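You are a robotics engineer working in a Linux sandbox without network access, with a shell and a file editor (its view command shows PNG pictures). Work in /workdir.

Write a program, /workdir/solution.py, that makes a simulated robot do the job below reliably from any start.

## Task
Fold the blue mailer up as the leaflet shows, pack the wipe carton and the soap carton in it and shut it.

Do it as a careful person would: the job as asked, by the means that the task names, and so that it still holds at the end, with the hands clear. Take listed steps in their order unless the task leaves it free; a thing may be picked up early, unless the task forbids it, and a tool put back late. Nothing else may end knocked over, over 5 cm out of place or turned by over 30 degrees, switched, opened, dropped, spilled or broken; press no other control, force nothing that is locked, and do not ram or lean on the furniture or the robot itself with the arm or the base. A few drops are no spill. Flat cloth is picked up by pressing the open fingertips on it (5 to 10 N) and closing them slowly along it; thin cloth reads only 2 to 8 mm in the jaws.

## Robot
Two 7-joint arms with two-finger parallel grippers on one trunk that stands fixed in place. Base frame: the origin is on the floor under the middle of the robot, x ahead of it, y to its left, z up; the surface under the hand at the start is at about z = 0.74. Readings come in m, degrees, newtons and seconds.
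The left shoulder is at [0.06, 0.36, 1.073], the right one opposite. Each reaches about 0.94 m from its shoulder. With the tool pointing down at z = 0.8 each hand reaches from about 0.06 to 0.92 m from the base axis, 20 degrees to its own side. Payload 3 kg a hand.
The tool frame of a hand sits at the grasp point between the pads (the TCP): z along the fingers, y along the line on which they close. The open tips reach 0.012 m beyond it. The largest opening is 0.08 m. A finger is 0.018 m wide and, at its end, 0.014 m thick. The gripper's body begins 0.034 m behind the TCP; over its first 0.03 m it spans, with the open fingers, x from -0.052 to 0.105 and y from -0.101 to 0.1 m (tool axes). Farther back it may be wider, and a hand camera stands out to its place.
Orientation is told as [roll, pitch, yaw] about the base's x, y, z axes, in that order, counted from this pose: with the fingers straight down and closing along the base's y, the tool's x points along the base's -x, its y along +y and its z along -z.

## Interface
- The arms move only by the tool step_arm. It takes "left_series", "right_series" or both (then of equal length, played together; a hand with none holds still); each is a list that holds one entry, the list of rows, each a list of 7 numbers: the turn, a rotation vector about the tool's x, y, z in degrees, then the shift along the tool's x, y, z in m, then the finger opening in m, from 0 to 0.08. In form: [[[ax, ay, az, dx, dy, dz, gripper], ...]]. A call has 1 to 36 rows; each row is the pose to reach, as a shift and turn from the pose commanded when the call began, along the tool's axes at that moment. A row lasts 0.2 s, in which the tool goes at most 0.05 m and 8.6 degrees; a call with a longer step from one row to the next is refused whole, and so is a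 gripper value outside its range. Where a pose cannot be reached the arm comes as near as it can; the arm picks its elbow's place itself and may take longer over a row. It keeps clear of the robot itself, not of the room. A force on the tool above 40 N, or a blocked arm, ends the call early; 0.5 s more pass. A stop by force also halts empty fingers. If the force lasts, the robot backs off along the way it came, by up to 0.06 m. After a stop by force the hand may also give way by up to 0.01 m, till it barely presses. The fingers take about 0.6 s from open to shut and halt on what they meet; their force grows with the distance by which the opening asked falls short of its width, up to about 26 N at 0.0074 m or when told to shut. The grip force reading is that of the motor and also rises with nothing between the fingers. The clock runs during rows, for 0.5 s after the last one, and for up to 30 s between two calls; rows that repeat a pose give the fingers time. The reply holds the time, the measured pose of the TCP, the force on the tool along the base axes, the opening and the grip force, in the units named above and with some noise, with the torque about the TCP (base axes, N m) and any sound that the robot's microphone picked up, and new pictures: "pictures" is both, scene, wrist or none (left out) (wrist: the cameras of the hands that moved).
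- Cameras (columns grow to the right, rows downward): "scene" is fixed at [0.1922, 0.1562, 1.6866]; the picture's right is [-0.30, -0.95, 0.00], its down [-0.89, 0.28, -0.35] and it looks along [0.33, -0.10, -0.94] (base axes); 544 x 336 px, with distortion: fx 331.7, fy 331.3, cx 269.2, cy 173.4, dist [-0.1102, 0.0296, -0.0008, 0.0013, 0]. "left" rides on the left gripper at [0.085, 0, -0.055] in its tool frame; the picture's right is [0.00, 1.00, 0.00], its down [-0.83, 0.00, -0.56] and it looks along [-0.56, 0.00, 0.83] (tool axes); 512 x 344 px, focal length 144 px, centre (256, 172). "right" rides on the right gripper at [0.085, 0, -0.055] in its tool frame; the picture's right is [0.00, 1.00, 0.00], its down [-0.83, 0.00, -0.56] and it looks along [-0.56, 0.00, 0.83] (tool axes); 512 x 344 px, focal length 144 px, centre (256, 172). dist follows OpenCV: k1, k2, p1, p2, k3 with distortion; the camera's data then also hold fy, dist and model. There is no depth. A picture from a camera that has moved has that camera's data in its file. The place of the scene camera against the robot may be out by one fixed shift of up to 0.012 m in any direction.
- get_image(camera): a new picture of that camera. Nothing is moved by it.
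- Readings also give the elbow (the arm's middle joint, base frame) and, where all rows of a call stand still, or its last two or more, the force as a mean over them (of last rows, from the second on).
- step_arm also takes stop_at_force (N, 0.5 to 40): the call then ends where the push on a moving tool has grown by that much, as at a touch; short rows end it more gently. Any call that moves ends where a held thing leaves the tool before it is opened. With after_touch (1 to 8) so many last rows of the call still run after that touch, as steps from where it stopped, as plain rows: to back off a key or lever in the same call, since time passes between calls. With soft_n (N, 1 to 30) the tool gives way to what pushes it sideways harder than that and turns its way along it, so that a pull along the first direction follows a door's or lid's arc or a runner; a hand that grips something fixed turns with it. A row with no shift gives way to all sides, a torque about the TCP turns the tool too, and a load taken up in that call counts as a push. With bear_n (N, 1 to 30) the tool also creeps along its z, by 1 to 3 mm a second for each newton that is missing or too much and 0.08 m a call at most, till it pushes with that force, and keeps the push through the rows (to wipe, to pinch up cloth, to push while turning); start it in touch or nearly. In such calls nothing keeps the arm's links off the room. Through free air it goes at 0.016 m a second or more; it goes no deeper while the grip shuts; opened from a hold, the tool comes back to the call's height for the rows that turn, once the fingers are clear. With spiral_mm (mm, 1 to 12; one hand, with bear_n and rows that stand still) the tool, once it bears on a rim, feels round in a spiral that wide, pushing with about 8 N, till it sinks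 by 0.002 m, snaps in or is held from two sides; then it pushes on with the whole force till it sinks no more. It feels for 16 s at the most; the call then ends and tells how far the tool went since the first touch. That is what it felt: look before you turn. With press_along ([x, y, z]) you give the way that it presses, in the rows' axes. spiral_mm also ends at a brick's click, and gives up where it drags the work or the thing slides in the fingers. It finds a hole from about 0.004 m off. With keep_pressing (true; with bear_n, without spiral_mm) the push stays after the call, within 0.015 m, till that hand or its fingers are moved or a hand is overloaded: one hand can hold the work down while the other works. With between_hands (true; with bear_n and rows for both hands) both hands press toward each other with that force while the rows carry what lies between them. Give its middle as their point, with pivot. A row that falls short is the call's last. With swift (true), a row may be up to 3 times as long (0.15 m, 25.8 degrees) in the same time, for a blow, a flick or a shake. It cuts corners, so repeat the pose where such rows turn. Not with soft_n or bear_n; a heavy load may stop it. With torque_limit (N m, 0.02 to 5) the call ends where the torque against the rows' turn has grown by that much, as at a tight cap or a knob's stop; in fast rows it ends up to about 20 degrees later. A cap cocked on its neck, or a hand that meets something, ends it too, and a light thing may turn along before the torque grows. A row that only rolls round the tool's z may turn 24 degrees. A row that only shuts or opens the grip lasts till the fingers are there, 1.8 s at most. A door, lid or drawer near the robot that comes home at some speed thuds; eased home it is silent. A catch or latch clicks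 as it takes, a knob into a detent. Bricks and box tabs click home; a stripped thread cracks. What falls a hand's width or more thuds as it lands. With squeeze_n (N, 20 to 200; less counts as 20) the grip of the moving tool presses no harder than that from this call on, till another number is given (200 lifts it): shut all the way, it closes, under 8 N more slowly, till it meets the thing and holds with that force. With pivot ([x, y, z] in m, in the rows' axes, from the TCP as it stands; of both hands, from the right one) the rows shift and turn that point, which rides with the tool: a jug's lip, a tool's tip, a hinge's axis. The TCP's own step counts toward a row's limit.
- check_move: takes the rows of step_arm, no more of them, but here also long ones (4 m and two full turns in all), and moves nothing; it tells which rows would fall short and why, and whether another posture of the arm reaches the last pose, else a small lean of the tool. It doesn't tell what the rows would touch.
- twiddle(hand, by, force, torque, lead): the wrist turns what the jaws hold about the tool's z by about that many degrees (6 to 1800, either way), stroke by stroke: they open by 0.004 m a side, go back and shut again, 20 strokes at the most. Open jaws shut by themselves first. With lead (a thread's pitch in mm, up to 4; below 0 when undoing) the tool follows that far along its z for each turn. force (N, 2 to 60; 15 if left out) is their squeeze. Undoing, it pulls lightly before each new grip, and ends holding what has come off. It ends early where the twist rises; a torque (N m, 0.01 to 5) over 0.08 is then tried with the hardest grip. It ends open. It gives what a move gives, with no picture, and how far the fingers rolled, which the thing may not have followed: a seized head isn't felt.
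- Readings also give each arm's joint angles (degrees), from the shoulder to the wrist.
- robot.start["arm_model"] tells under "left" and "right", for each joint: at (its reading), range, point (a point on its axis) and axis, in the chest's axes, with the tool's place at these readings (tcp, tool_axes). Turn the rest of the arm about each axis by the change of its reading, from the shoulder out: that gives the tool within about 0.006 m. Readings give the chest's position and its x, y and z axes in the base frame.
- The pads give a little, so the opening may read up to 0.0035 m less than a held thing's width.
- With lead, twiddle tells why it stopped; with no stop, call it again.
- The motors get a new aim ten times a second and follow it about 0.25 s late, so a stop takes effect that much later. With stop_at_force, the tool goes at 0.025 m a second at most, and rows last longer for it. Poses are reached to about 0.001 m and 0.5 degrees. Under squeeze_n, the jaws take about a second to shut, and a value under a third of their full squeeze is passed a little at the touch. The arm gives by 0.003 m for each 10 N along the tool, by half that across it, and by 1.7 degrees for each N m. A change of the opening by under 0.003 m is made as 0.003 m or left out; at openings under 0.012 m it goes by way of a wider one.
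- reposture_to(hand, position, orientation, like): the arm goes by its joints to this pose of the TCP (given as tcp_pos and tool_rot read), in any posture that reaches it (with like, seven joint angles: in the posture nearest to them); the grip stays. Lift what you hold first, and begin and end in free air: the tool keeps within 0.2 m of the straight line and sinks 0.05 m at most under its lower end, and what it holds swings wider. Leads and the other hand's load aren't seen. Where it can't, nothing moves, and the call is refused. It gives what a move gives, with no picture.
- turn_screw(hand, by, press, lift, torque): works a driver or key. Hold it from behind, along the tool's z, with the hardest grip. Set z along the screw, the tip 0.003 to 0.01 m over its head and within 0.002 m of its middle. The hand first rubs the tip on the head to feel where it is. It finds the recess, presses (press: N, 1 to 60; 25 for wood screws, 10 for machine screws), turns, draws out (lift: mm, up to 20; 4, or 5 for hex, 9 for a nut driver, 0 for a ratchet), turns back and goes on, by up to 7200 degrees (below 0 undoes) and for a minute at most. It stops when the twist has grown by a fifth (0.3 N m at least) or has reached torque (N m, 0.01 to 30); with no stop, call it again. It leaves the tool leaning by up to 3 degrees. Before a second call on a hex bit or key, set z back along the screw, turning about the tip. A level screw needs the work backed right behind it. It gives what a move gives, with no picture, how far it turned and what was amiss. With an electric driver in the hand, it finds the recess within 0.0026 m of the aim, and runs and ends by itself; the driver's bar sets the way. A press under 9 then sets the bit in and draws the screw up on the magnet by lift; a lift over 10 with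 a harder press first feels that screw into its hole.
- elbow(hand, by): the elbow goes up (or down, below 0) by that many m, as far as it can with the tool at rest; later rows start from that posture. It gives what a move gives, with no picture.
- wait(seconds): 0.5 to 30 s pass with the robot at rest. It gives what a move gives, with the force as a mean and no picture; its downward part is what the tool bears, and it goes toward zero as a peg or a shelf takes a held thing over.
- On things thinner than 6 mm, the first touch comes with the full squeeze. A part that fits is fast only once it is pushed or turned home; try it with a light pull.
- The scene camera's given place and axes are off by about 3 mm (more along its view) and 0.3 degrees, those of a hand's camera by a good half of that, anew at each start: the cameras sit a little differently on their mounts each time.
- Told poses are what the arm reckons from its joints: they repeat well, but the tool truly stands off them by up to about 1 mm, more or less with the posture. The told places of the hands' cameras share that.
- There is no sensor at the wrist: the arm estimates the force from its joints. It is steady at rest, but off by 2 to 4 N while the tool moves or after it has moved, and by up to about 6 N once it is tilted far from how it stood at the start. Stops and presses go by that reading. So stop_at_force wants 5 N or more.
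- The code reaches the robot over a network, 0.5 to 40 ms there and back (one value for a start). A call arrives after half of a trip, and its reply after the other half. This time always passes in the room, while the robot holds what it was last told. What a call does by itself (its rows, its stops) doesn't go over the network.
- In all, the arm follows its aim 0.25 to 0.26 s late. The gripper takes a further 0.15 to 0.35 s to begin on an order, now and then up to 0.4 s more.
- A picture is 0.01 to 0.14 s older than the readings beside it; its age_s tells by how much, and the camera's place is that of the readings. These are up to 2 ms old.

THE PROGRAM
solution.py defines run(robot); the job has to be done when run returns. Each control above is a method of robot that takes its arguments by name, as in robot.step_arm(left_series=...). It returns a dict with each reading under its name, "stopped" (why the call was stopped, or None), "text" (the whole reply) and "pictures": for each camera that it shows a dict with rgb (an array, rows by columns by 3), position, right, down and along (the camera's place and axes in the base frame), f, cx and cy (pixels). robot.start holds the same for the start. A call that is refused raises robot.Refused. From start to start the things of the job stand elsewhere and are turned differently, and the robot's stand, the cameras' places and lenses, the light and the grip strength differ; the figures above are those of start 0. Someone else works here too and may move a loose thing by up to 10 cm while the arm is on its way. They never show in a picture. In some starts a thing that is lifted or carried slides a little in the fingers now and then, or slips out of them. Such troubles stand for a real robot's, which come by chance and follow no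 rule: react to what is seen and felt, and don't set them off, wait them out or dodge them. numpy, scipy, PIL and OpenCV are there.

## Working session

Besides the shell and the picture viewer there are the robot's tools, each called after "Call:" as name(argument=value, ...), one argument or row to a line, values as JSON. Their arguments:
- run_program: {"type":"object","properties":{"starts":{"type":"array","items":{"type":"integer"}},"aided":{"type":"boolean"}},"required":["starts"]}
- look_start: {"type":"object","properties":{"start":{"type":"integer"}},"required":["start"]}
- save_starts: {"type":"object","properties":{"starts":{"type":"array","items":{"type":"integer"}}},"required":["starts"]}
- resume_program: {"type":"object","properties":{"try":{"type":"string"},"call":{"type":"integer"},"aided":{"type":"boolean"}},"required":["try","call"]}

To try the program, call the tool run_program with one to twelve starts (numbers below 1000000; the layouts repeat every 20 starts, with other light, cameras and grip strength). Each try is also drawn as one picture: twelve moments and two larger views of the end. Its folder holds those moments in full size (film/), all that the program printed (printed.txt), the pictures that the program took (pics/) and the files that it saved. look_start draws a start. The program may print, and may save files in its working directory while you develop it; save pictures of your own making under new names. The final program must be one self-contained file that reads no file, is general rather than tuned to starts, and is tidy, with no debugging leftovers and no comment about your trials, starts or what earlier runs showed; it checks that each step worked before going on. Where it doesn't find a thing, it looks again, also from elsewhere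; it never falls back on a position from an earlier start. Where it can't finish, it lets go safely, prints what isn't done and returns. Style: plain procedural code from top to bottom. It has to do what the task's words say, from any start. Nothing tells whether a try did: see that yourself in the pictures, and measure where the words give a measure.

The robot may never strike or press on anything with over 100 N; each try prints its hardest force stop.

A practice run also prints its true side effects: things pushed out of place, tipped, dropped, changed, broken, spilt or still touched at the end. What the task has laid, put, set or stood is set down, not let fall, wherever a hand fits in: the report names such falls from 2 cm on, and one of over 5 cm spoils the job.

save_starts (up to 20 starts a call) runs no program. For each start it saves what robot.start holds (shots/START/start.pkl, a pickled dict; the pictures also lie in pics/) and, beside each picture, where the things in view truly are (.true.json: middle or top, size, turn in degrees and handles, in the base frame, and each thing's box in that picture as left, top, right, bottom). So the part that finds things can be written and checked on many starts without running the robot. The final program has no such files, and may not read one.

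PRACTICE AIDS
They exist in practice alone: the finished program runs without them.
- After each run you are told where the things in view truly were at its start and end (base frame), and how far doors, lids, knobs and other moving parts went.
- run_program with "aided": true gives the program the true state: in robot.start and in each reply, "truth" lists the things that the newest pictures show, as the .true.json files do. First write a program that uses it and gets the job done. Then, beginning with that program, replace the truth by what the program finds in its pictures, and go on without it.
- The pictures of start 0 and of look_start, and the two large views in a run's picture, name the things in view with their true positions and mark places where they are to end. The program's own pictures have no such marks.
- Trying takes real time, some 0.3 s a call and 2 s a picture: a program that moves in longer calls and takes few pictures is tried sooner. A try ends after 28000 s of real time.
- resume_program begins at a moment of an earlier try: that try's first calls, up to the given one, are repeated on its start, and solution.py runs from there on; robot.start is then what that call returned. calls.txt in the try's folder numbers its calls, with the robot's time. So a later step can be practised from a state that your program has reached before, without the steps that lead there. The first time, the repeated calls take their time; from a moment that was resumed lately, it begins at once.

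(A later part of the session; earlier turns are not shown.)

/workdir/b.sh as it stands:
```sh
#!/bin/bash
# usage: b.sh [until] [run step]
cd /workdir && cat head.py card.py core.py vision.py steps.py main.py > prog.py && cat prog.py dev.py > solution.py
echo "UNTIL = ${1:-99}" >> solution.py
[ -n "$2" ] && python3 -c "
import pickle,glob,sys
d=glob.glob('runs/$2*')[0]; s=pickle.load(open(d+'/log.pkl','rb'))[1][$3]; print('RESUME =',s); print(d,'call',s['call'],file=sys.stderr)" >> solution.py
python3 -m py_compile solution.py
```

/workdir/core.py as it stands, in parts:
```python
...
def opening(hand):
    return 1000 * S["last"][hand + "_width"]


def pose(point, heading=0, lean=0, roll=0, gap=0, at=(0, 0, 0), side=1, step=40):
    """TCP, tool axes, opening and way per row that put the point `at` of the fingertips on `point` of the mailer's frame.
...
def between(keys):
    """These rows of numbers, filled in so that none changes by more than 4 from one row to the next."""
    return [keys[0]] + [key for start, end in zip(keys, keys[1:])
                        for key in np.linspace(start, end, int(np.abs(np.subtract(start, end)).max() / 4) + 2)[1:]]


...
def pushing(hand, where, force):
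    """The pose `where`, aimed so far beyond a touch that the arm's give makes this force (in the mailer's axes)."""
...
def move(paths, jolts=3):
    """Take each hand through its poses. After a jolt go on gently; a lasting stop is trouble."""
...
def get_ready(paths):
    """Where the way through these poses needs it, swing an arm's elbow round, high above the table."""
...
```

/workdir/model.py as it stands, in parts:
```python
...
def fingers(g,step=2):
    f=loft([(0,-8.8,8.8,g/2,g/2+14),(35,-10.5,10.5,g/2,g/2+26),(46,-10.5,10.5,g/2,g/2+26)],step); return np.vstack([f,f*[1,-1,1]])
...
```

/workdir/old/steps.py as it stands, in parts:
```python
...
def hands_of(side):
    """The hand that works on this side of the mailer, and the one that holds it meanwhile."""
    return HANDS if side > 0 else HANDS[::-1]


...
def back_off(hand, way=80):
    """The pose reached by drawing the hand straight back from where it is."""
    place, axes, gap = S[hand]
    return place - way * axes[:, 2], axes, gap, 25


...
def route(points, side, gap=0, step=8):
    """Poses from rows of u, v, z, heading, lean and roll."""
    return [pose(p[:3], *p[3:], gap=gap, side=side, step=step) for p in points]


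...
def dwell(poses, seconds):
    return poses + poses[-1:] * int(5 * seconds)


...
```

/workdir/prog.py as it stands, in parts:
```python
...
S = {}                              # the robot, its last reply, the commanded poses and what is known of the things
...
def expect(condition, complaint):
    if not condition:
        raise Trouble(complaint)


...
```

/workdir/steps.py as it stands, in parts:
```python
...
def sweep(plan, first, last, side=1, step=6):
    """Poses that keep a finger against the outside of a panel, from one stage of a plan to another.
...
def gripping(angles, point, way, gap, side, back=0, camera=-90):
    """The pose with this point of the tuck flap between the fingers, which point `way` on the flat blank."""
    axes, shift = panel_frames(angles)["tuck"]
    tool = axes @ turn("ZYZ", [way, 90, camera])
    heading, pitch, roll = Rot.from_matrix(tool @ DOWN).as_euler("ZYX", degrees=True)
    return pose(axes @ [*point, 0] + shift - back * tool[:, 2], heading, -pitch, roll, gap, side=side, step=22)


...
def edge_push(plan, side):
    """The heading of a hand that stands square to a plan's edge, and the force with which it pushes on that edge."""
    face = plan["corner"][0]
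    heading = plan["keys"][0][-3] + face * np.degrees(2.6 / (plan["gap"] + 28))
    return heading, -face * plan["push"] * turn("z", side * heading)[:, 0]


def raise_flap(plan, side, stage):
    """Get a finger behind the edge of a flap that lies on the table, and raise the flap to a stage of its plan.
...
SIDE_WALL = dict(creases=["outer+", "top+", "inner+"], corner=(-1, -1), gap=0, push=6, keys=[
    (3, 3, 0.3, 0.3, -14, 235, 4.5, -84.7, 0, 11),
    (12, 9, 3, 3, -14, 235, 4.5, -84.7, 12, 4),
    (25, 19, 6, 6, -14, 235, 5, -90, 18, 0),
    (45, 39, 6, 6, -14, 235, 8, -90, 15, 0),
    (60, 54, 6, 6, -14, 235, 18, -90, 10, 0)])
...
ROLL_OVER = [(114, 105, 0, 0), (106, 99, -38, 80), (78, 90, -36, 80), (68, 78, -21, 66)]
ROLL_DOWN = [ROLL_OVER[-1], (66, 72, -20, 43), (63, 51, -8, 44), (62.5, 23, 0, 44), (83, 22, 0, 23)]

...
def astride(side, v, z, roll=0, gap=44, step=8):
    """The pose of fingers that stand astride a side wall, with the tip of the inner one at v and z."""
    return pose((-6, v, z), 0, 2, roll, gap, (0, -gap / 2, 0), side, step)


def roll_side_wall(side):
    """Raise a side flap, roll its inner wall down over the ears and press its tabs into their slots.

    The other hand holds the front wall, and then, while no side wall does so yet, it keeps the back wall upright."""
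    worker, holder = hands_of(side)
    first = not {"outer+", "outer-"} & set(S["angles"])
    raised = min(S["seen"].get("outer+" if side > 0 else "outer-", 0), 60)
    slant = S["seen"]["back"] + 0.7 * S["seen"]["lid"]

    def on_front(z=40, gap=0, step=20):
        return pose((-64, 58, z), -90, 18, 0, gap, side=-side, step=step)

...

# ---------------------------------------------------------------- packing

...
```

Call:
resume_program(
  try="048_start14",
  call=113,
  aided=true,
)

```text
start 14: the program ran to its end; ended at 662 s after 159 calls; force stops 4, the hardest at 45 N; side effects: mailer flap is still touched; picture: runs/049_start14/film.png
truly, at the start (base frame, m): blue mailer middle [0.52, 0.01, 0.741], turned -90.0 degrees; wipe carton middle [0.744, 0.233, 0.749], turned 77.0 degrees; blue mailer inside top [0.524, 0.01, 0.743], turned -90.0 degrees; soap carton middle [0.713, -0.208, 0.749], turned 64.0 degrees; blue mailer right back ear middle [0.614, -0.119, 0.741], turned to 0.0 degrees (shut 90.0, open 0.0); blue mailer right wall top middle [0.52, -0.16, 0.741], turned to 0.0 degrees (shut 90.0, open 0.0); blue mailer right inner wall middle [0.52, -0.194, 0.741], turned to 0.0 degrees (shut 90.0, open 0.0); blue mailer right outer wall middle [0.52, -0.125, 0.741], turned to 0.0 degrees (shut 90.0, open 0.0); blue mailer right lid wing middle [0.711, -0.106, 0.741], turned to 0.0 degrees (shut 90.0, open 0.0); blue mailer right front ear middle [0.426, -0.119, 0.741], turned to -0.0 degrees (shut 90.0, open 0.0); blue mailer back wall middle [0.616, 0.01, 0.741], turned to -0.0 degrees (shut 90.0, open 0.0); blue mailer left inner wall middle [0.52, 0.214, 0.741], turned to 0.0 degrees (shut 90.0, open 0.0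); blue mailer left wall top middle [0.52, 0.18, 0.741], turned to 0.0 degrees (shut 90.0, open 0.0); blue mailer left outer wall middle [0.52, 0.145, 0.741], turned to 0.0 degrees (shut 90.0, open 0.0); blue mailer left front ear middle [0.426, 0.139, 0.741], turned to -0.0 degrees (shut 90.0, open 0.0); blue mailer lid middle [0.709, 0.01, 0.741], turned to 0.0 degrees (shut 90.0, open 0.0)
truly, at the end (base frame, m): blue mailer middle [0.319, -0.228, 0.701], turned -75.0 degrees; wipe carton middle [0.744, 0.233, 0.749], turned 77.0 degrees; soap carton middle [0.713, -0.208, 0.749], turned 64.0 degrees; blue mailer right wall top middle [0.31, -0.358, 0.779], turned to 42.7 degrees (shut 90.0, open 0.0); blue mailer right back ear middle [0.336, -0.306, 0.784], turned to 82.6 degrees (shut 90.0, open 0.0); blue mailer right lid wing middle [0.27, -0.323, 0.82], turned to 0.6 degrees (shut 90.0, open 0.0); blue mailer right outer wall middle [0.329, -0.34, 0.757], turned to 50.6 degrees (shut 90.0, open 0.0); blue mailer right inner wall middle [0.293, -0.331, 0.775], turned to 70.9 degrees (shut 90.0, open 0.0); blue mailer back wall middle [0.327, -0.2, 0.769], turned to 83.6 degrees (shut 90.0, open 0.0); blue mailer lid middle [0.244, -0.218, 0.781], turned to 51.0 degrees (shut 90.0, open 0.0); blue mailer left back ear middle [0.286, -0.117, 0.713], turned to 81.7 degrees (shut 90.0, open 0.0); blue mailer tuck flap middle [0.158, -0.244, 0.772], turned to -6.8 degrees (shut 90.0, open 0.0); blue mailer left lid wing middle [0.215, -0.114, 0.738], turned to 8.0 degrees (shut 90.0, open 0.0); blue mailer left inner wall middle [0.243, -0.048, 0.652], turned to 1.0 degrees (shut 90.0, open 0.0); blue mailer left wall top middle [0.261, -0.077, 0.656], turned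 to 0.9 degrees (shut 90.0, open 0.0); blue mailer left outer wall middle [0.279, -0.107, 0.661], turned to 19.1 degrees (shut 90.0, open 0.0)
truly, parts that move: blue mailer right back ear turns from 90 (shut) to 0 (open) degrees: 0 at the start, -1.2 to 143 on the way, 82.6 at the end; blue mailer right wall top turns from 90 (shut) to 0 (open) degrees: 0 at the start, -0.6 to 97.5 on the way, 42.7 at the end; blue mailer right inner wall turns from 90 (shut) to 0 (open) degrees: 0 at the start, 0 to 112.2 on the way, 70.9 at the end; blue mailer right outer wall turns from 90 (shut) to 0 (open) degrees: 0 at the start, 0 to 90.5 on the way, 50.6 at the end; blue mailer right lid wing turns from 90 (shut) to 0 (open) degrees: 0 at the start, 0 to 5.6 on the way, 0.6 at the end; blue mailer right front ear turns from 90 (shut) to 0 (open) degrees: -0 at the start, -15.4 to 144.8 on the way, 83.5 at the end; blue mailer back wall turns from 90 (shut) to 0 (open) degrees: -0 at the start, -0 to 136.6 on the way, 83.6 at the end; blue mailer left inner wall turns from 90 (shut) to 0 (open) degrees: 0 at the start, 0 to 2.6 on the way, 1 at the end
   [440   0   0] e [-0.7 -0.2  0.3] q0.91 c2
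7 roll right wall @117 t290 !151 stopped in row 4 (left hand): F at 40 N 
 !162 stopped in row 5 (right hand): the held thing left the tool
   [399 -31  10] e [-0.5  0.8 -0.2] row 57/52 rwt -89/49 riw 154/60 fw 87/85 bw 76/84 q0.89 c2
   [366 -66  18] e [ 0.1 -0.2  0.4] row 53/52 rwt 69/49 riw 101/61 fw 87/85 bw 74/84 q0.91 c2
 !231 stopped in row 4 (left hand): F at 45 N 
   [ 304 -144   45] e [-0.6  0.3  0.2] row 51/51 rwt 39/49 riw 71/60 fw 86/83 bw 76/73 q0.79 c2
 !251 stopped in row 4 (left hand): F at 40 N 
 !253 stopped in row 10 (left hand): F at 42 N 
Trying to roll the right wall: the front wall is not between the fingers
Stopped: the mailer cannot be made out in the pictures. Not done: roll the right wall, roll the left wall, pack the wipe carton, pack the soap carton, centre the packed mailer, bend the tuck flap, bend the left wing, bend the right wing, shut the lid.
```

```bash
cd /workdir && python3 lg.py 049 131 176 row rwt riw fw bw box | cut -c1-190
```

```text
131 aise_flap:570 R1,-244,6 e-0.0,-1.1,-0.0 F-1,-4,-1 w0 row=2.2 rwt=1.6 riw=1.4 fw=89.8 bw=70.4 box 1,-0,1 1 t0 
132 aise_flap:573 R5,-176,96 e-1.1,0.3,0.9 F-2,-1,4 w0 row=42.9 rwt=18.5 riw=14.6 fw=89.5 bw=70.4 box 2,-0,1 1 t0 
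133 side_wall:762 L-63,58,40 e0.8,0.5,0.0 F-2,2,-1 w3 R-6,-131,72 e-1.0,-0.8,0.2 F1,-0,2 w79 row=90.4 rwt=15.1 riw=7.1 fw=89.8 bw=70.0 box 1,2,2 -0 t0 
134 side_wall:762 L-63,59,40 e1.0,1.3,-0.1 F0,1,0 w3 R-5,-102,67 e0.1,-0.6,0.9 F1,-2,4 w66 row=90.5 rwt=44.7 riw=26.9 fw=89.7 bw=70.1 box 2,4,2 1 t0 
135 side_wall:765 L-64,58,40 e0.1,0.2,0.2 F0,-0,0 w60 row=90.4 rwt=45.0 riw=26.0 fw=89.7 bw=70.1 box 2,5,1 1 t0 
136 side_wall:765 L140,101,265 e0.6,0.7,1.2 F0,-2,1 w80 row=90.4 rwt=45.2 riw=25.7 fw=87.5 bw=70.2 box 2,5,1 1 t0 
137 side_wall:765 L124,60,210 e0.1,-0.2,0.4 F1,-3,1 w80 row=90.4 rwt=45.3 riw=25.6 fw=87.4 bw=70.2 box 2,5,1 1 t0 
138 side_wall:765 L124,60,210 e0.4,-0.0,0.8 F1,-2,1 w3 row=90.4 rwt=45.8 riw=25.5 fw=87.4 bw=72.6 box 2,5,1 1 t0 
139 side_wall:766 L55,60,218 e0.3,0.0,0.6 F1,-1,-1 w3 row=89.9 rwt=47.3 riw=24.3 fw=85.2 bw=90.3 box 2,6,2 1 t0 
140 side_wall:767 R-7,-94,23 e-0.5,3.2,1.5 F-2,12,5 w24 row=89.1 rwt=97.3 riw=63.9 fw=85.9 bw=91.1 box 3,-0,3 1 t1 
141 side_wall:792 R-7,-92,23 e-0.8,0.4,1.1 F-2,3,5 w29 row=89.1 rwt=97.5 riw=62.8 fw=85.9 bw=91.1 box 3,2,3 1 t1 
142 side_wall:793 R-7,-96,25 e-0.6,0.6,-1.1 F-1,3,-3 w9 row=90.0 rwt=70.2 riw=109.9 fw=84.8 bw=91.2 box 4,4,3 1 t1 
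143 side_wall:797 R-7,-98,26 e-0.5,1.8,0.5 F-2,8,3 w10 row=89.9 rwt=69.4 riw=108.9 fw=84.7 bw=91.2 box 3,2,3 1 t1 
144 side_wall:798 R-6,-97,22 e0.1,2.9,9.9 F-1,3,26 w10 row=89.9 rwt=69.5 riw=109.0 fw=84.7 bw=91.2 box 4,3,1 1 t0 
145 side_wall:799 R-6,-98,25 e-0.2,1.8,-0.2 F-0,6,2 w10 row=89.9 rwt=69.4 riw=109.2 fw=84.6 bw=91.2 box 3,2,3 1 t1 
146 side_wall:797 R-6,-98,24 e-0.3,-0.2,-0.6 F-1,1,2 w24 row=89.9 rwt=69.4 riw=109.1 fw=84.6 bw=91.1 box 3,5,2 1 t0 
147 side_wall:798 R-6,-97,22 e-0.2,1.1,9.6 F-3,-2,26 w24 row=90.4 rwt=69.3 riw=109.1 fw=84.3 bw=91.1 box 3,6,1 1 t0 
148 side_wall:799 R-6,-98,24 e-0.3,0.1,-0.6 F-1,2,0 w24 row=89.8 rwt=69.6 riw=108.7 fw=84.2 bw=91.0 box 2,6,2 1 t0 
149 side_wall:772 L58,61,218 e0.0,0.5,0.8 F-1,-1,1 w60 row=89.8 rwt=69.6 riw=108.7 fw=84.2 bw=91.0 box 3,7,1 1 t0 
150 side_wall:773 L53,106,283 e0.1,0.2,0.3 F-1,-1,-0 w60 row=89.8 rwt=69.6 riw=108.7 fw=84.2 bw=91.0 box 3,7,1 1 t0 
151 ake_front:749 L15,90,229 e78.1,34.6,188.2 F0,-1,2 w60 row=88.7 rwt=71.3 riw=90.8 fw=84.1 bw=83.8 box 1,-4,2 3 t0 
152 ake_front:749 L-20,76,170 e0.2,-0.1,1.2 F-1,-1,1 w60 R-6,-98,25 e-0.3,0.3,-0.5 F-2,2,1 w24 row=88.6 rwt=72.1 riw=89.4 fw=84.0 bw=83.8 box 2,-4,2 1 t0 
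153 ake_front:749 L-66,59,42 e-1.5,0.6,1.7 F-0,-0,0 w60 R-6,-98,25 e-0.4,0.2,0.2 F-1,3,2 w24 row=88.7 rwt=72.4 riw=88.7 fw=83.9 bw=83.4 box 3,-4,1 1 t0 
154 ake_front:750 L-65,59,42 e-1.2,0.5,1.8 F-0,-0,1 w3 row=88.7 rwt=73.5 riw=88.3 fw=89.6 bw=83.4 box -0,-3,2 1 t0 
155 side_wall:792 R-6,-94,22 e-0.1,-0.6,0.7 F1,-1,5 w29 row=90.3 rwt=71.9 riw=85.0 fw=89.8 bw=83.0 box -0,-3,1 1 t0 
156 side_wall:793 R-5,-101,24 e1.1,-4.0,-1.7 F-1,-9,-2 w9 row=90.4 rwt=69.2 riw=110.8 fw=90.8 bw=83.4 box -0,-0,3 1 t1 
157 side_wall:797 R-5,-101,25 e0.5,-1.1,-0.2 F-0,-1,1 w13 row=90.4 rwt=69.5 riw=104.9 fw=90.0 bw=83.2 box -0,-3,2 1 t0 
158 side_wall:798 R-6,-101,22 e0.3,-1.1,10.1 F-2,-9,29 w13 row=90.4 rwt=69.4 riw=105.4 fw=89.9 bw=83.3 box -0,-2,1 1 t0 
159 side_wall:799 R-6,-101,24 e0.4,-1.6,-1.0 F-0,-3,0 w12 row=90.0 rwt=69.5 riw=105.8 fw=90.1 bw=83.3 box -0,-3,2 1 t0 
160 side_wall:797 R-6,-98,25 e0.1,-0.3,-0.2 F-0,3,0 w24 row=88.9 rwt=68.7 riw=93.1 fw=89.9 bw=82.6 box -1,-4,1 1 t0 
161 side_wall:798 R-6,-97,20 e0.2,0.8,8.2 F-2,1,21 w25 row=88.8 rwt=86.4 riw=75.8 fw=89.9 bw=84.0 box -1,-4,1 -0 t0 
162 side_wall:799 R-7,-98,24 e-0.6,0.0,-1.3 F1,1,-1 w24 row=88.7 rwt=79.2 riw=83.2 fw=90.0 bw=83.8 box -1,-4,2 -0 t0 
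163 side_wall:799 L-65,58,42 e-0.5,0.3,1.6 F-2,-1,6 w3 R-6,-98,24 e-0.5,-0.4,-0.6 F1,-0,-1 w24 row=88.8 rwt=78.6 riw=83.3 fw=90.3 bw=83.5 box -0,-4,2 -0 t0 
164 side_wall:777 L-65,59,42 e-0.6,0.6,1.7 F-0,-3,-0 w50 row=88.8 rwt=78.5 riw=83.5 fw=85.4 bw=83.5 box -1,-4,2 -0 t0 
165 side_wall:778 L-64,83,116 e-0.3,0.7,-0.4 F2,-1,0 w50 R-8,-98,105 e0.8,0.2,-0.3 F-2,2,-1 w24 row=88.6 rwt=74.6 riw=84.3 fw=85.2 bw=83.5 box -16,-10,58 1 t26 
166 park:194 L-20,250,160 e0.1,0.3,-0.5 F0,-2,0 w80 R-20,-251,160 e0.3,-0.6,-0.4 F-1,1,-1 w80 row=51.8 rwt=49.4 riw=60.4 fw=85.2 bw=83.5 box -41,-34,1 10 t0 
170 get_ready:273 R-19,-250,310 e0.6,-0.1,-0.2 F1,2,0 w80 row=51.8 rwt=49.4 riw=60.4 fw=85.2 bw=75.4 box 0,-1,1 0 t0 
171 get_ready:274 row=51.8 rwt=49.4 riw=60.4 fw=85.2 bw=75.4 box 0,-1,1 0 t0 
172 get_ready:276 R-20,-250,160 e0.1,-0.5,0.3 F-1,2,4 w80 row=51.8 rwt=49.4 riw=60.4 fw=85.2 bw=75.4 box 0,-1,1 0 t0 
173 ake_front:749 L-64,58,40 e-0.4,-0.3,0.2 F-1,-2,2 w60 row=51.8 rwt=49.4 riw=60.4 fw=83.4 bw=75.4 box 0,-1,1 0 t0 
174 ake_front:750 L-64,58,40 e0.0,0.3,0.3 F-0,-2,2 w3 row=51.8 rwt=49.4 riw=60.4 fw=90.1 bw=73.3 box -0,0,2 0 t0 
175 side_wall:761 R6,-176,95 e0.3,0.0,-0.0 F-0,1,2 w0 row=50.8 rwt=49.4 riw=60.4 fw=89.9 bw=71.0 box 1,0,2 0 t0 
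176 side_wall:762 L-64,58,40 e0.1,0.2,0.4 F-1,-1,0 w3 R-5,-128,71 e0.0,-0.6,-0.1 F1,3,0 w80 row=50.6 rwt=49.4 riw=60.1 fw=89.8 bw=70.1 box 1,0,2 0 t0 
```

```bash
cd /workdir && sed -i "s/'w%.0f'/'w%.1f'/" lg.py && python3 lg.py 049 142 144 row rwt riw | cut -c1-190; python3 lg.py 049 177 190 row rwt riw fw bw box | cut -c1-190
```

```text
142 side_wall:793 R-7,-96,25 e-0.6,0.6,-1.1 F-1,3,-3 w9.0 row=90.0 rwt=70.2 riw=109.9 
143 side_wall:797 R-7,-98,26 e-0.5,1.8,0.5 F-2,8,3 w10.3 row=89.9 rwt=69.4 riw=108.9 
144 side_wall:798 R-6,-97,22 e0.1,2.9,9.9 F-1,3,26 w10.1 row=89.9 rwt=69.5 riw=109.0 
177 side_wall:762 L-64,58,40 e0.0,0.3,0.3 F-0,-3,1 w2.9 R-6,-99,66 e-0.1,-0.5,0.1 F1,2,2 w66.2 row=65.1 rwt=46.4 riw=57.5 fw=89.9 bw=69.8 box 1,0,2 0 t0 
178 side_wall:765 L-64,58,40 e0.0,0.4,0.4 F-0,-3,0 w60.5 row=65.1 rwt=46.4 riw=57.5 fw=83.5 bw=69.8 box 1,0,1 0 t0 
179 side_wall:765 L129,101,267 e-0.2,0.9,0.3 F-3,0,-2 w80.1 row=64.5 rwt=46.1 riw=57.9 fw=83.3 bw=69.9 box 1,1,1 0 t0 
180 side_wall:765 L116,60,211 e0.4,0.3,0.1 F-1,-0,2 w80.1 row=64.6 rwt=46.1 riw=58.0 fw=83.3 bw=69.9 box 1,1,1 0 t0 
181 side_wall:765 L116,60,211 e0.2,0.2,0.1 F-1,-0,2 w2.6 row=63.8 rwt=47.0 riw=58.2 fw=83.3 bw=74.5 box -0,1,2 0 t0 
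182 side_wall:766 L56,61,218 e1.2,1.3,0.5 F0,-2,2 w2.6 row=62.9 rwt=47.4 riw=58.2 fw=83.2 bw=89.3 box -0,2,2 0 t0 
183 side_wall:767 R-6,-95,22 e-0.4,-0.2,0.4 F1,5,-0 w23.1 row=88.9 rwt=72.8 riw=92.8 fw=83.3 bw=89.9 box -0,1,2 0 t0 
184 side_wall:792 R-6,-94,22 e0.0,-0.3,0.4 F2,3,1 w27.1 row=88.9 rwt=74.9 riw=88.0 fw=83.3 bw=90.0 box -0,2,1 0 t0 
185 side_wall:793 R-6,-97,25 e-0.2,-0.6,-1.5 F-2,0,-5 w9.0 row=90.1 rwt=67.7 riw=112.2 fw=83.4 bw=90.3 box 1,3,3 -1 t0 
186 side_wall:797 R-6,-100,25 e0.1,0.2,0.1 F-1,5,0 w10.1 row=89.9 rwt=69.3 riw=109.2 fw=83.4 bw=90.3 box 1,0,2 0 t0 
187 side_wall:798 R-6,-98,22 e0.1,1.3,9.9 F-1,-1,31 w10.1 row=89.9 rwt=69.5 riw=109.2 fw=83.4 bw=90.3 box 1,1,1 0 t0 
188 side_wall:799 R-6,-100,25 e0.2,-0.1,-0.5 F-0,1,-0 w10.1 row=89.9 rwt=69.3 riw=109.4 fw=83.4 bw=90.3 box 1,0,3 0 t1 
189 side_wall:797 R-6,-98,25 e0.2,-0.2,-0.1 F-1,3,3 w24.2 row=89.9 rwt=69.4 riw=109.3 fw=83.4 bw=90.4 box 1,2,2 0 t0 
190 side_wall:798 R-6,-97,22 e-0.2,0.9,9.8 F-1,-2,31 w24.2 row=90.4 rwt=69.3 riw=109.3 fw=83.5 bw=90.5 box 1,2,1 0 t0 
```

```bash
cd /workdir && python3 - <<'E'
s=open('steps.py').read()
a=s.index('def roll_side_wall(side):'); b=s.index('# ---------------------------------------------------------------- packing')
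new='''def on_front(side, z=40, gap=0, step=20):
    """The holding hand's pose with the front wall between its fingers."""
    return pose((-64, 58, z), -90, 18, 0, gap, side=-side, step=step)


def roll_side_wall(side):
    """Raise a side flap, roll its inner wall down over the ears and press its tabs into their slots.

    The other hand holds the front wall, and then, while no side wall does so yet, it keeps the back wall upright."""
    worker, holder = hands_of(side)
    raised = S["seen"].get("outer+" if side > 0 else "outer-", 0)
    loose = raised < 78 and not {"outer+", "outer-"} & set(S["angles"])
    slant = S["seen"]["back"] + 0.7 * S["seen"]["lid"]

    def on_tuck(wall, gap, back=0, bend=0):
        return gripping(dict(back=wall, lid=bend, tuck=bend), (280, 60), 215, gap, -side, back)

    over = route([(0, 150, 103, -45, 3)], side) + [astride(side, *key) for key in between(ROLL_OVER)]
    down = [astride(side, *key) for key in between(ROLL_DOWN)]
    get_ready({worker: (sweep(SIDE_WALL, 3, 60, side) + over + down)[::3], holder: [on_front(side)]})
    move({holder: [on_front(side, 100, 60, 40), on_front(side, 40, 60)]})
    move({holder: [on_front(side)]})
    expect(1 < opening(holder) < 6, "the front wall is not between the fingers")
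    if raised < 12:
        move({holder: [pushing(holder, on_front(side, step=1), -0.5 * edge_push(SIDE_WALL, side)[1] - [0, 0, 10])]})
        raise_flap(SIDE_WALL, side, 60)
    elif raised < 78:
        over = route([(0, 265, 110, -90), (0, 265, raised + 15, -90)], side, 0, 30) + sweep(SIDE_WALL, raised, 60, side) + over
    else:
        over = [astride(side, 60, 120, 0, 66, 30)]
    move({worker: dwell(over, 1), holder: [on_front(side, step=1)]})
    if loose:
        move({holder: [on_front(side, 40, 60)]})
        move({holder: [on_front(side, 100, 60), on_tuck(slant, 80, 70), on_tuck(slant, 80)]})
        move({holder: [on_tuck(slant, 0)]})
        move({holder: [on_tuck(90, 0, 0, 3)]})
    move({worker: down})
    if not loose:
        move({holder: [on_front(side, 40, 7)]})
    lock_side_wall(side)
    move({holder: [on_tuck(90, 60, 0, 2) if loose else on_front(side, 40, 50)]})
    move({holder: [back_off(holder)]})


def lock_side_wall(side):
    """Squeeze the doubled wall shut and press it down with the palm till both tabs have clicked home.

    The hand rises as it squeezes, so that the tabs can ride over the floor."""
    hand = hands_of(side)[0]

    def at(z, width, gap, step=3):
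        return (*astride(side, 104.5 - width, z, 0, width)[:2], gap, step)

    for _ in range(4):
        move({hand: dwell([at(22, 20, 0)], 0.6) + dwell([at(26, 11, 0, 1.5)], 0.6)})
        move({hand: [at(25, 10, 5.5)]})
        move({hand: dwell([at(12, 10, 5.5, 1)], 1)})
        move({hand: dwell([at(12, 12, 23)], 1.5) + [at(22, 20, 23)]})
        if S["clicks"] >= 2:
            break
    move({hand: dwell([at(24, 50, 60, 8)], 0.6) + [at(110, 50, 60, 20)]})


'''
s=s[:a]+new+s[b:]
open('steps.py','w').write(s)
E
./b.sh 9 048_start14 7
```

```text
runs/048_start14 call 113
```

Call:
resume_program(
  try="048_start14",
  call=113,
  aided=true,
)

```text
start 14: the program ran to its end; ended at 449 s after 74 calls; force stops 0; side effects: none; picture: runs/050_start14/film.png
truly, at the start (base frame, m): blue mailer middle [0.52, 0.01, 0.741], turned -90.0 degrees; wipe carton middle [0.744, 0.233, 0.749], turned 77.0 degrees; blue mailer inside top [0.524, 0.01, 0.743], turned -90.0 degrees; soap carton middle [0.713, -0.208, 0.749], turned 64.0 degrees; blue mailer right back ear middle [0.614, -0.119, 0.741], turned to 0.0 degrees (shut 90.0, open 0.0); blue mailer right wall top middle [0.52, -0.16, 0.741], turned to 0.0 degrees (shut 90.0, open 0.0); blue mailer right inner wall middle [0.52, -0.194, 0.741], turned to 0.0 degrees (shut 90.0, open 0.0); blue mailer right outer wall middle [0.52, -0.125, 0.741], turned to 0.0 degrees (shut 90.0, open 0.0); blue mailer right lid wing middle [0.711, -0.106, 0.741], turned to 0.0 degrees (shut 90.0, open 0.0); blue mailer right front ear middle [0.426, -0.119, 0.741], turned to -0.0 degrees (shut 90.0, open 0.0); blue mailer back wall middle [0.616, 0.01, 0.741], turned to -0.0 degrees (shut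 90.0, open 0.0); blue mailer left inner wall middle [0.52, 0.214, 0.741], turned to 0.0 degrees (shut 90.0, open 0.0); blue mailer left wall top middle [0.52, 0.18, 0.741], turned to 0.0 degrees (shut 90.0, open 0.0); blue mailer left outer wall middle [0.52, 0.145, 0.741], turned to 0.0 degrees (shut 90.0, open 0.0); blue mailer left front ear middle [0.426, 0.139, 0.741], turned to -0.0 degrees (shut 90.0, open 0.0); blue mailer lid middle [0.709, 0.01, 0.741], turned to 0.0 degrees (shut 90.0, open 0.0)
truly, at the end (base frame, m): blue mailer middle [0.443, 0.004, 0.741], turned -89.0 degrees; wipe carton middle [0.744, 0.233, 0.749], turned 77.0 degrees; blue mailer inside top [0.447, 0.005, 0.743], turned -89.0 degrees; soap carton middle [0.713, -0.208, 0.749], turned 64.0 degrees; blue mailer right lid wing middle [0.51, -0.11, 0.868], turned to 0.5 degrees (shut 90.0, open 0.0); blue mailer left lid wing middle [0.506, 0.121, 0.868], turned to 0.0 degrees (shut 90.0, open 0.0); blue mailer right wall top middle [0.445, -0.096, 0.805], turned to 88.4 degrees (shut 90.0, open 0.0); blue mailer left wall top middle [0.442, 0.105, 0.804], turned to 90.5 degrees (shut 90.0, open 0.0); blue mailer right outer wall middle [0.445, -0.099, 0.773], turned to 89.6 degrees (shut 90.0, open 0.0); blue mailer left outer wall middle [0.442, 0.108, 0.773], turned to 89.6 degrees (shut 90.0, open 0.0); blue mailer right inner wall middle [0.444, -0.092, 0.774], turned to 90.9 degrees (shut 90.0, open 0.0); blue mailer left inner wall middle [0.442, 0.101, 0.773], turned to 88.9 degrees (shut 90.0, open 0.0); blue mailer tuck flap middle [0.508, 0.005, 0.957], turned to 1.4 degrees (shut 90.0, open 0.0); blue mailer lid middle [0.508, 0.005, 0.867], turned to 0.7 degrees (shut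 90.0, open 0.0); blue mailer front wall middle [0.379, 0.004, 0.773], turned to 89.3 degrees (shut 90.0, open 0.0); blue mailer back wall middle [0.508, 0.005, 0.773], turned to 89.2 degrees (shut 90.0, open 0.0)
truly, parts that move: blue mailer right back ear turns from 90 (shut) to 0 (open) degrees: 0 at the start, 0 to 97.6 on the way, 89.6 at the end; blue mailer right wall top turns from 90 (shut) to 0 (open) degrees: 0 at the start, -0.6 to 95.1 on the way, 88.4 at the end; blue mailer right inner wall turns from 90 (shut) to 0 (open) degrees: 0 at the start, 0 to 111.2 on the way, 90.9 at the end; blue mailer right outer wall turns from 90 (shut) to 0 (open) degrees: 0 at the start, 0 to 90.5 on the way, 89.6 at the end; blue mailer right lid wing turns from 90 (shut) to 0 (open) degrees: 0 at the start, 0 to 1.2 on the way, 0.5 at the end; blue mailer right front ear turns from 90 (shut) to 0 (open) degrees: -0 at the start, -0 to 92.3 on the way, 89.6 at the end; blue mailer back wall turns from 90 (shut) to 0 (open) degrees: -0 at the start, -0 to 91.1 on the way, 89.2 at the end; blue mailer left inner wall turns from 90 (shut) to 0 (open) degrees: 0 at the start, 0 to 104.3 on the way, 88.9 at the end
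   [440   0   0] e [-0.7 -0.1  0.3] q0.92 c2
7 roll right wall @117 t290 !146 heard: click, click
   [443   8   1] e [-0.8  0.3  0.6] row 89/90 rwt 108/89 riw 77/91 fw 91/88 bw 90/91 q0.89 c2
8 roll left wall @154 t377 !175 stopped in row 1 (left hand): the held thing left the tool
 !179 heard: click, click
   [443   5   1] e [ 0.   0.7 -0.1] low 89/90 lwt 101/90 liw 86/89 q0.87 c2
```

```bash
cd /workdir; python3 lg.py 050 133 200 row rwt riw low lwt liw fw bw box | grep side_wall | cut -c1-210
```

```text
133 side_wall:763 L-63,58,40 e0.9,0.3,-0.3 F-1,-0,-2 w2.9 R-5,-131,72 e-0.3,-0.2,0.2 F1,-2,-0 w79.9 row=90.4 rwt=15.2 riw=7.5 low=0.0 lwt=-0.1 liw=0.4 fw=89.6 bw=70.0 box 2,1,2 1 t0 
134 side_wall:763 L-63,59,40 e0.9,1.4,-0.5 F-0,4,0 w2.9 R-6,-102,67 e-0.2,-0.2,0.5 F1,-1,3 w65.6 row=90.5 rwt=45.0 riw=27.3 low=0.2 lwt=-0.1 liw=0.4 fw=89.6 bw=70.2 box 2,3,1 1 t0 
135 side_wall:765 L-64,58,40 e-0.0,0.1,0.0 F-1,-1,-1 w60.1 row=90.4 rwt=45.2 riw=26.0 low=0.0 lwt=-0.1 liw=0.4 fw=89.6 bw=70.2 box 2,4,1 1 t0 
136 side_wall:766 L124,60,210 e0.0,-0.2,0.5 F1,0,3 w80.1 row=90.3 rwt=45.6 riw=25.1 low=0.0 lwt=-0.1 liw=0.4 fw=85.1 bw=70.3 box 2,4,1 1 t0 
137 side_wall:767 L124,60,210 e0.1,-0.0,0.5 F2,-0,2 w2.6 row=90.4 rwt=46.0 riw=25.0 low=0.0 lwt=-0.1 liw=0.4 fw=85.0 bw=72.7 box 2,4,1 1 t0 
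138 side_wall:768 L56,60,217 e1.0,0.0,0.2 F-0,-2,1 w2.6 row=89.6 rwt=47.7 riw=23.9 low=0.0 lwt=-0.1 liw=0.4 fw=84.4 bw=90.4 box 2,5,2 1 t0 
139 side_wall:769 R-7,-94,23 e-0.6,3.3,1.4 F-0,11,5 w24.4 row=89.1 rwt=95.1 riw=66.9 low=0.0 lwt=-0.1 liw=0.4 fw=85.5 bw=91.0 box 3,-1,3 1 t1 
140 side_wall:787 R-6,-98,26 e-0.4,1.3,0.2 F-2,8,1 w18.5 row=89.0 rwt=81.7 riw=86.1 low=0.0 lwt=-0.1 liw=0.4 fw=85.2 bw=91.1 box 3,-2,4 1 t2 
141 side_wall:788 R-7,-98,26 e-0.9,1.6,1.1 F0,9,2 w18.5 row=89.0 rwt=81.4 riw=86.6 low=0.0 lwt=-0.1 liw=0.4 fw=85.2 bw=91.0 box 3,-3,4 1 t2 
142 side_wall:789 R-5,-96,21 e0.8,3.4,8.7 F1,6,22 w17.8 row=89.1 rwt=80.1 riw=88.5 low=0.0 lwt=-0.1 liw=0.4 fw=85.1 bw=91.0 box 3,0,1 2 t0 
143 side_wall:790 R-7,-95,22 e-0.8,-0.2,-0.4 F-2,2,2 w23.1 row=89.0 rwt=80.3 riw=88.0 low=0.0 lwt=-0.1 liw=0.4 fw=85.0 bw=91.0 box 2,3,2 2 t0 
144 side_wall:787 R-6,-98,25 e-0.3,0.6,-0.7 F0,5,0 w9.0 row=90.0 rwt=69.0 riw=111.0 low=0.0 lwt=-0.1 liw=0.4 fw=84.9 bw=91.1 box 4,1,3 1 t1 
145 side_wall:788 R-7,-99,25 e-0.6,0.8,0.1 F-0,7,4 w9.2 row=90.0 rwt=68.8 riw=111.2 low=0.0 lwt=-0.1 liw=0.4 fw=84.9 bw=91.0 box 4,1,3 1 t1 
146 side_wall:789 R-6,-98,21 e0.1,1.9,8.8 F-3,3,23 w9.5 row=89.8 rwt=81.3 riw=99.1 low=0.0 lwt=-0.1 liw=0.4 fw=87.6 bw=91.1 box 4,3,1 1 t0 click, click
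147 side_wall:790 R-7,-95,21 e-1.0,-0.1,-1.1 F-0,1,-0 w23.3 row=89.6 rwt=88.8 riw=90.6 low=0.0 lwt=-0.1 liw=0.4 fw=87.8 bw=91.0 box 3,5,2 1 t0 
148 side_wall:793 R-7,-80,109 e-0.7,-0.3,-1.1 F-2,1,0 w60.5 row=89.6 rwt=88.6 riw=90.7 low=0.0 lwt=-0.1 liw=0.4 fw=87.9 bw=91.0 box 4,5,2 -0 t0 
149 side_wall:773 L58,60,217 e0.0,0.4,-0.0 F-2,-2,-0 w60.1 row=89.6 rwt=88.6 riw=90.7 low=0.0 lwt=-0.1 liw=0.4 fw=87.9 bw=91.0 box 4,5,1 -0 t0 
150 side_wall:774 L53,106,283 e0.2,0.4,0.4 F-1,-1,0 w60.1 row=89.6 rwt=88.6 riw=90.7 low=0.0 lwt=-0.1 liw=0.4 fw=87.9 bw=91.0 box 4,5,1 -0 t0 
158 side_wall:753 R-64,-58,40 e-0.4,0.3,-0.4 F0,2,2 w60.1 row=89.6 rwt=88.6 riw=90.7 low=0.6 lwt=-0.1 liw=0.4 fw=87.9 bw=91.0 box 1,-0,1 -1 t0 
159 side_wall:754 R-64,-58,40 e-0.3,0.3,-0.2 F-0,2,2 w2.9 row=89.6 rwt=88.6 riw=90.8 low=0.6 lwt=-0.1 liw=0.4 fw=89.4 bw=90.9 box -0,-0,2 -1 t0 
160 side_wall:757 R-64,-58,40 e0.8,-0.1,3.2 F-1,1,11 w2.9 row=89.6 rwt=88.6 riw=90.8 low=0.6 lwt=-0.1 liw=0.4 fw=89.5 bw=90.9 box -0,-0,2 -1 t0 
172 side_wall:763 L-5,129,72 e0.2,-0.4,0.7 F-1,0,2 w80.1 R-64,-58,40 e-0.2,-0.2,-0.2 F-1,0,0 w2.9 row=89.6 rwt=88.5 riw=90.8 low=74.1 lwt=48.2 liw=9.3 fw=89.7 bw=88.7 box 1,-1,2 -1 t0 
173 side_wall:763 L-5,101,67 e0.6,0.3,0.6 F-1,-2,3 w66.4 R-64,-58,40 e-0.1,-0.2,-0.3 F-0,2,0 w2.9 row=89.6 rwt=88.5 riw=90.8 low=86.4 lwt=66.0 liw=10.6 fw=89.7 bw=88.8 box 1,-1,1 -1 t0 
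174 side_wall:769 L-6,95,23 e0.1,-1.3,1.0 F-3,-8,-1 w23.5 row=89.6 rwt=88.5 riw=90.8 low=89.1 lwt=96.9 liw=64.5 fw=89.7 bw=88.8 box -0,1,2 0 t0 
175 side_wall:771 R-64,-56,40 e0.1,1.6,-0.4 F-2,2,1 w2.9 row=89.6 rwt=88.5 riw=90.8 low=89.0 lwt=89.4 liw=74.7 fw=89.6 bw=88.8 box -0,1,2 0 t0 
176 side_wall:771 L-6,96,22 e-0.1,-0.0,0.3 F-1,-1,2 w23.1 R-64,-58,40 e-0.3,-0.2,-0.3 F-0,1,1 w7.7 row=89.6 rwt=88.5 riw=90.8 low=89.1 lwt=92.3 liw=70.7 fw=89.6 bw=88.8 box -0,2,1 0 t0 
177 side_wall:787 L-6,99,26 e-0.2,-0.3,-0.4 F-0,-2,-1 w9.2 row=89.6 rwt=88.5 riw=90.9 low=89.8 lwt=75.9 liw=104.3 fw=89.1 bw=88.6 box -1,-2,4 0 t0 
178 side_wall:788 L-6,99,25 e-0.0,-0.1,0.2 F-0,-3,-2 w9.2 row=89.6 rwt=88.5 riw=90.9 low=89.8 lwt=75.9 liw=104.3 fw=89.1 bw=88.6 box -0,-1,3 0 t0 
179 side_wall:789 L-6,99,21 e0.3,-0.6,8.9 F-2,3,25 w9.5 row=89.6 rwt=88.4 riw=90.9 low=90.0 lwt=81.8 liw=98.6 fw=89.2 bw=89.1 box -0,-2,1 0 t0 click, click
180 side_wall:790 L-7,94,22 e-1.0,-0.2,0.0 F2,-0,-1 w23.3 row=89.6 rwt=88.4 riw=90.9 low=89.6 lwt=90.5 liw=88.9 fw=89.3 bw=89.2 box -0,-3,1 0 t0 
181 side_wall:793 L-6,80,110 e-0.4,0.4,-0.3 F-1,-1,0 w60.5 row=89.6 rwt=88.4 riw=90.9 low=89.6 lwt=90.5 liw=88.9 fw=89.3 bw=89.2 box -0,-3,1 0 t0 
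182 side_wall:773 R-64,-58,40 e-0.2,-0.4,0.2 F-1,3,1 w49.7 row=89.6 rwt=88.4 riw=90.9 low=89.6 lwt=90.5 liw=88.9 fw=89.3 bw=89.2 box -0,-3,1 0 t0 
183 side_wall:774 R-64,-83,117 e-0.2,-0.2,0.4 F-0,2,-0 w49.7 row=89.6 rwt=88.4 riw=90.9 low=89.6 lwt=90.5 liw=88.9 fw=89.3 bw=89.2 box -0,-3,1 0 t0 
```

```bash
cd /workdir && python3 - <<'E'
s=open('steps.py').read()
s=s.replace("(62.5, 23, 0, 44), (83, 22, 0, 23)]","(62.5, 23, 0, 44), (82, 22, 0, 23), (77, 22, 0, 29)]")
s=s.replace("+ [at(22, 20, 23)]})","+ [at(22, 24, 27)]})")
open('steps.py','w').write(s)
E
tail -2 runs/050_start14/calls.txt; ./b.sh 99 050 9; ls runs/048_start14/pics | tail -32 | tr '\n' ' '
```

```text
186 449.1 s get_image
187 449.2 s get_image
289_scene.json 289_scene.png 300_left.json 300_left.png 301_right.json 301_right.png 302_scene.json 302_scene.png 314_left.json 314_left.png 315_right.json 315_right.png 316_scene.json 316_scene.png 324_left.json 324_left.png 325_right.json 325_right.png 326_scene.json 326_scene.png 334_left.json 334_left.png 335_right.json 335_right.png 336_scene.json 336_scene.png 344_left.json 344_left.png 345_right.json 345_right.png 346_scene.json 346_scene.png runs/050_start14 call 187
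```

Call:
resume_program(
  try="050_start14",
  call=187,
  aided=true,
)

```text
start 14: the program ran to its end; ended at 778 s after 152 calls; force stops 1, the hardest at 54 N; side effects: none; picture: runs/051_start14/film.png
truly, at the start (base frame, m): blue mailer middle [0.52, 0.01, 0.741], turned -90.0 degrees; wipe carton middle [0.744, 0.233, 0.749], turned 77.0 degrees; blue mailer inside top [0.524, 0.01, 0.743], turned -90.0 degrees; soap carton middle [0.713, -0.208, 0.749], turned 64.0 degrees; blue mailer right back ear middle [0.614, -0.119, 0.741], turned to 0.0 degrees (shut 90.0, open 0.0); blue mailer right wall top middle [0.52, -0.16, 0.741], turned to 0.0 degrees (shut 90.0, open 0.0); blue mailer right inner wall middle [0.52, -0.194, 0.741], turned to 0.0 degrees (shut 90.0, open 0.0); blue mailer right outer wall middle [0.52, -0.125, 0.741], turned to 0.0 degrees (shut 90.0, open 0.0); blue mailer right lid wing middle [0.711, -0.106, 0.741], turned to 0.0 degrees (shut 90.0, open 0.0); blue mailer right front ear middle [0.426, -0.119, 0.741], turned to -0.0 degrees (shut 90.0, open 0.0); blue mailer back wall middle [0.616, 0.01, 0.741], turned to -0.0 degrees (shut 90.0, open 0.0); blue mailer left inner wall middle [0.52, 0.214, 0.741], turned to 0.0 degrees (shut 90.0, open 0.0); blue mailer left wall top middle [0.52, 0.18, 0.741], turned to 0.0 degrees (shut 90.0, open 0.0); blue mailer left outer wall middle [0.52, 0.145, 0.741], turned to 0.0 degrees (shut 90.0, open 0.0); blue mailer left front ear middle [0.426, 0.139, 0.741], turned to -0.0 degrees (shut 90.0, open 0.0); blue mailer lid middle [0.709, 0.01, 0.741], turned to 0.0 degrees (shut 90.0, open 0.0)
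truly, at the end (base frame, m): blue mailer middle [0.434, 0.004, 0.741], turned -87.0 degrees; blue mailer left lid wing middle [0.426, 0.096, 0.821], turned to 90.4 degrees (shut 90.0, open 0.0); blue mailer right lid wing middle [0.435, -0.088, 0.821], turned to 89.8 degrees (shut 90.0, open 0.0); blue mailer left wall top middle [0.429, 0.105, 0.805], turned to 88.9 degrees (shut 90.0, open 0.0); blue mailer right wall top middle [0.439, -0.096, 0.805], turned to 86.5 degrees (shut 90.0, open 0.0); blue mailer left outer wall middle [0.429, 0.108, 0.773], turned to 89.6 degrees (shut 90.0, open 0.0); blue mailer right outer wall middle [0.439, -0.099, 0.773], turned to 89.6 degrees (shut 90.0, open 0.0); blue mailer left inner wall middle [0.429, 0.101, 0.774], turned to 90.4 degrees (shut 90.0, open 0.0); blue mailer right inner wall middle [0.439, -0.092, 0.774], turned to 92.8 degrees (shut 90.0, open 0.0); blue mailer tuck flap middle [0.371, 0.001, 0.857], turned to 71.5 degrees (shut 90.0, open 0.0); blue mailer lid middle [0.445, 0.005, 0.84], turned to 54.6 degrees (shut 90.0, open 0.0); blue mailer front wall middle [0.371, 0.001, 0.773], turned to 91.1 degrees (shut 90.0, open 0.0); yellow t-shirt middle [0.621, 0.449, 0.772], its own corners (two of the hem, then the upper outer ends) [[0.542, 0.445, 0.741], [0.614, 0.453, 0.741], [0.67, 0.351, 0.741], [0.566, 0.526, 0.741]], the middle of its top edge [0.705, 0.427, 0.745], 20% lying open
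truly, parts that move: blue mailer right back ear turns from 90 (shut) to 0 (open) degrees: 0 at the start, 0 to 97.6 on the way, 89.6 at the end; blue mailer right wall top turns from 90 (shut) to 0 (open) degrees: 0 at the start, -0.6 to 95.1 on the way, 86.5 at the end; blue mailer right inner wall turns from 90 (shut) to 0 (open) degrees: 0 at the start, 0 to 111.2 on the way, 92.8 at the end; blue mailer right outer wall turns from 90 (shut) to 0 (open) degrees: 0 at the start, 0 to 90.5 on the way, 89.6 at the end; blue mailer right lid wing turns from 90 (shut) to 0 (open) degrees: 0 at the start, 0 to 154.9 on the way, 89.8 at the end; blue mailer right front ear turns from 90 (shut) to 0 (open) degrees: -0 at the start, -0 to 92.3 on the way, 89.6 at the end; blue mailer back wall turns from 90 (shut) to 0 (open) degrees: -0 at the start, -0 to 91.2 on the way, 91.2 at the end; blue mailer left inner wall turns from 90 (shut) to 0 (open) degrees: 0 at the start, 0 to 104.3 on the way, 90.4 at the end
   [443   5   1] e [-0.2  1.1  0. ] q0.87 c2
9 pack wipe carton @191 t450   [444   5   1] e [-0.3  0.3 -0.2] q0.90 c1
10 pack soap carton @213 t482   [444   5   1] e [-0.3  0.2 -0.1] q0.90 c1
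11 centre packed mailer @235 t514   [444   5   1] e [-0.3  0.1 -0.2] q0.90 c1
12 bend tuck flap @239 t516   [444   5   1] e [ 0.   0.8 -0.3] tf 95/91 q0.87 c1
13 bend left wing @257 t570   [444   6   0] e [-0.1  1.8  0.3] llw 102/91 q0.87 c1
14 bend right wing @269 t609   [445   6   0] e [ 0.5  0.7 -0.5] rlw 133/90 q0.90 c1
15 shut lid @284 t657 !294 stopped in row 4 (left hand): F at 54 N 
   [427   5   1] e [ 0.2  0.7 -0.4] l 52/53 q0.89 c0
   [429   4   1] e [-0.2  0.4  0.3] l 53/54 q0.85 c0
   [429   4   2] e [ 0.2  1.3 -0. ] l 53/54 q0.86 c0
   [434   5   3] e [-0.2  1.3  0.1] l 54/55 q0.86 c0
Stopped: it did not work in four tries. Not done: shut the lid.
```

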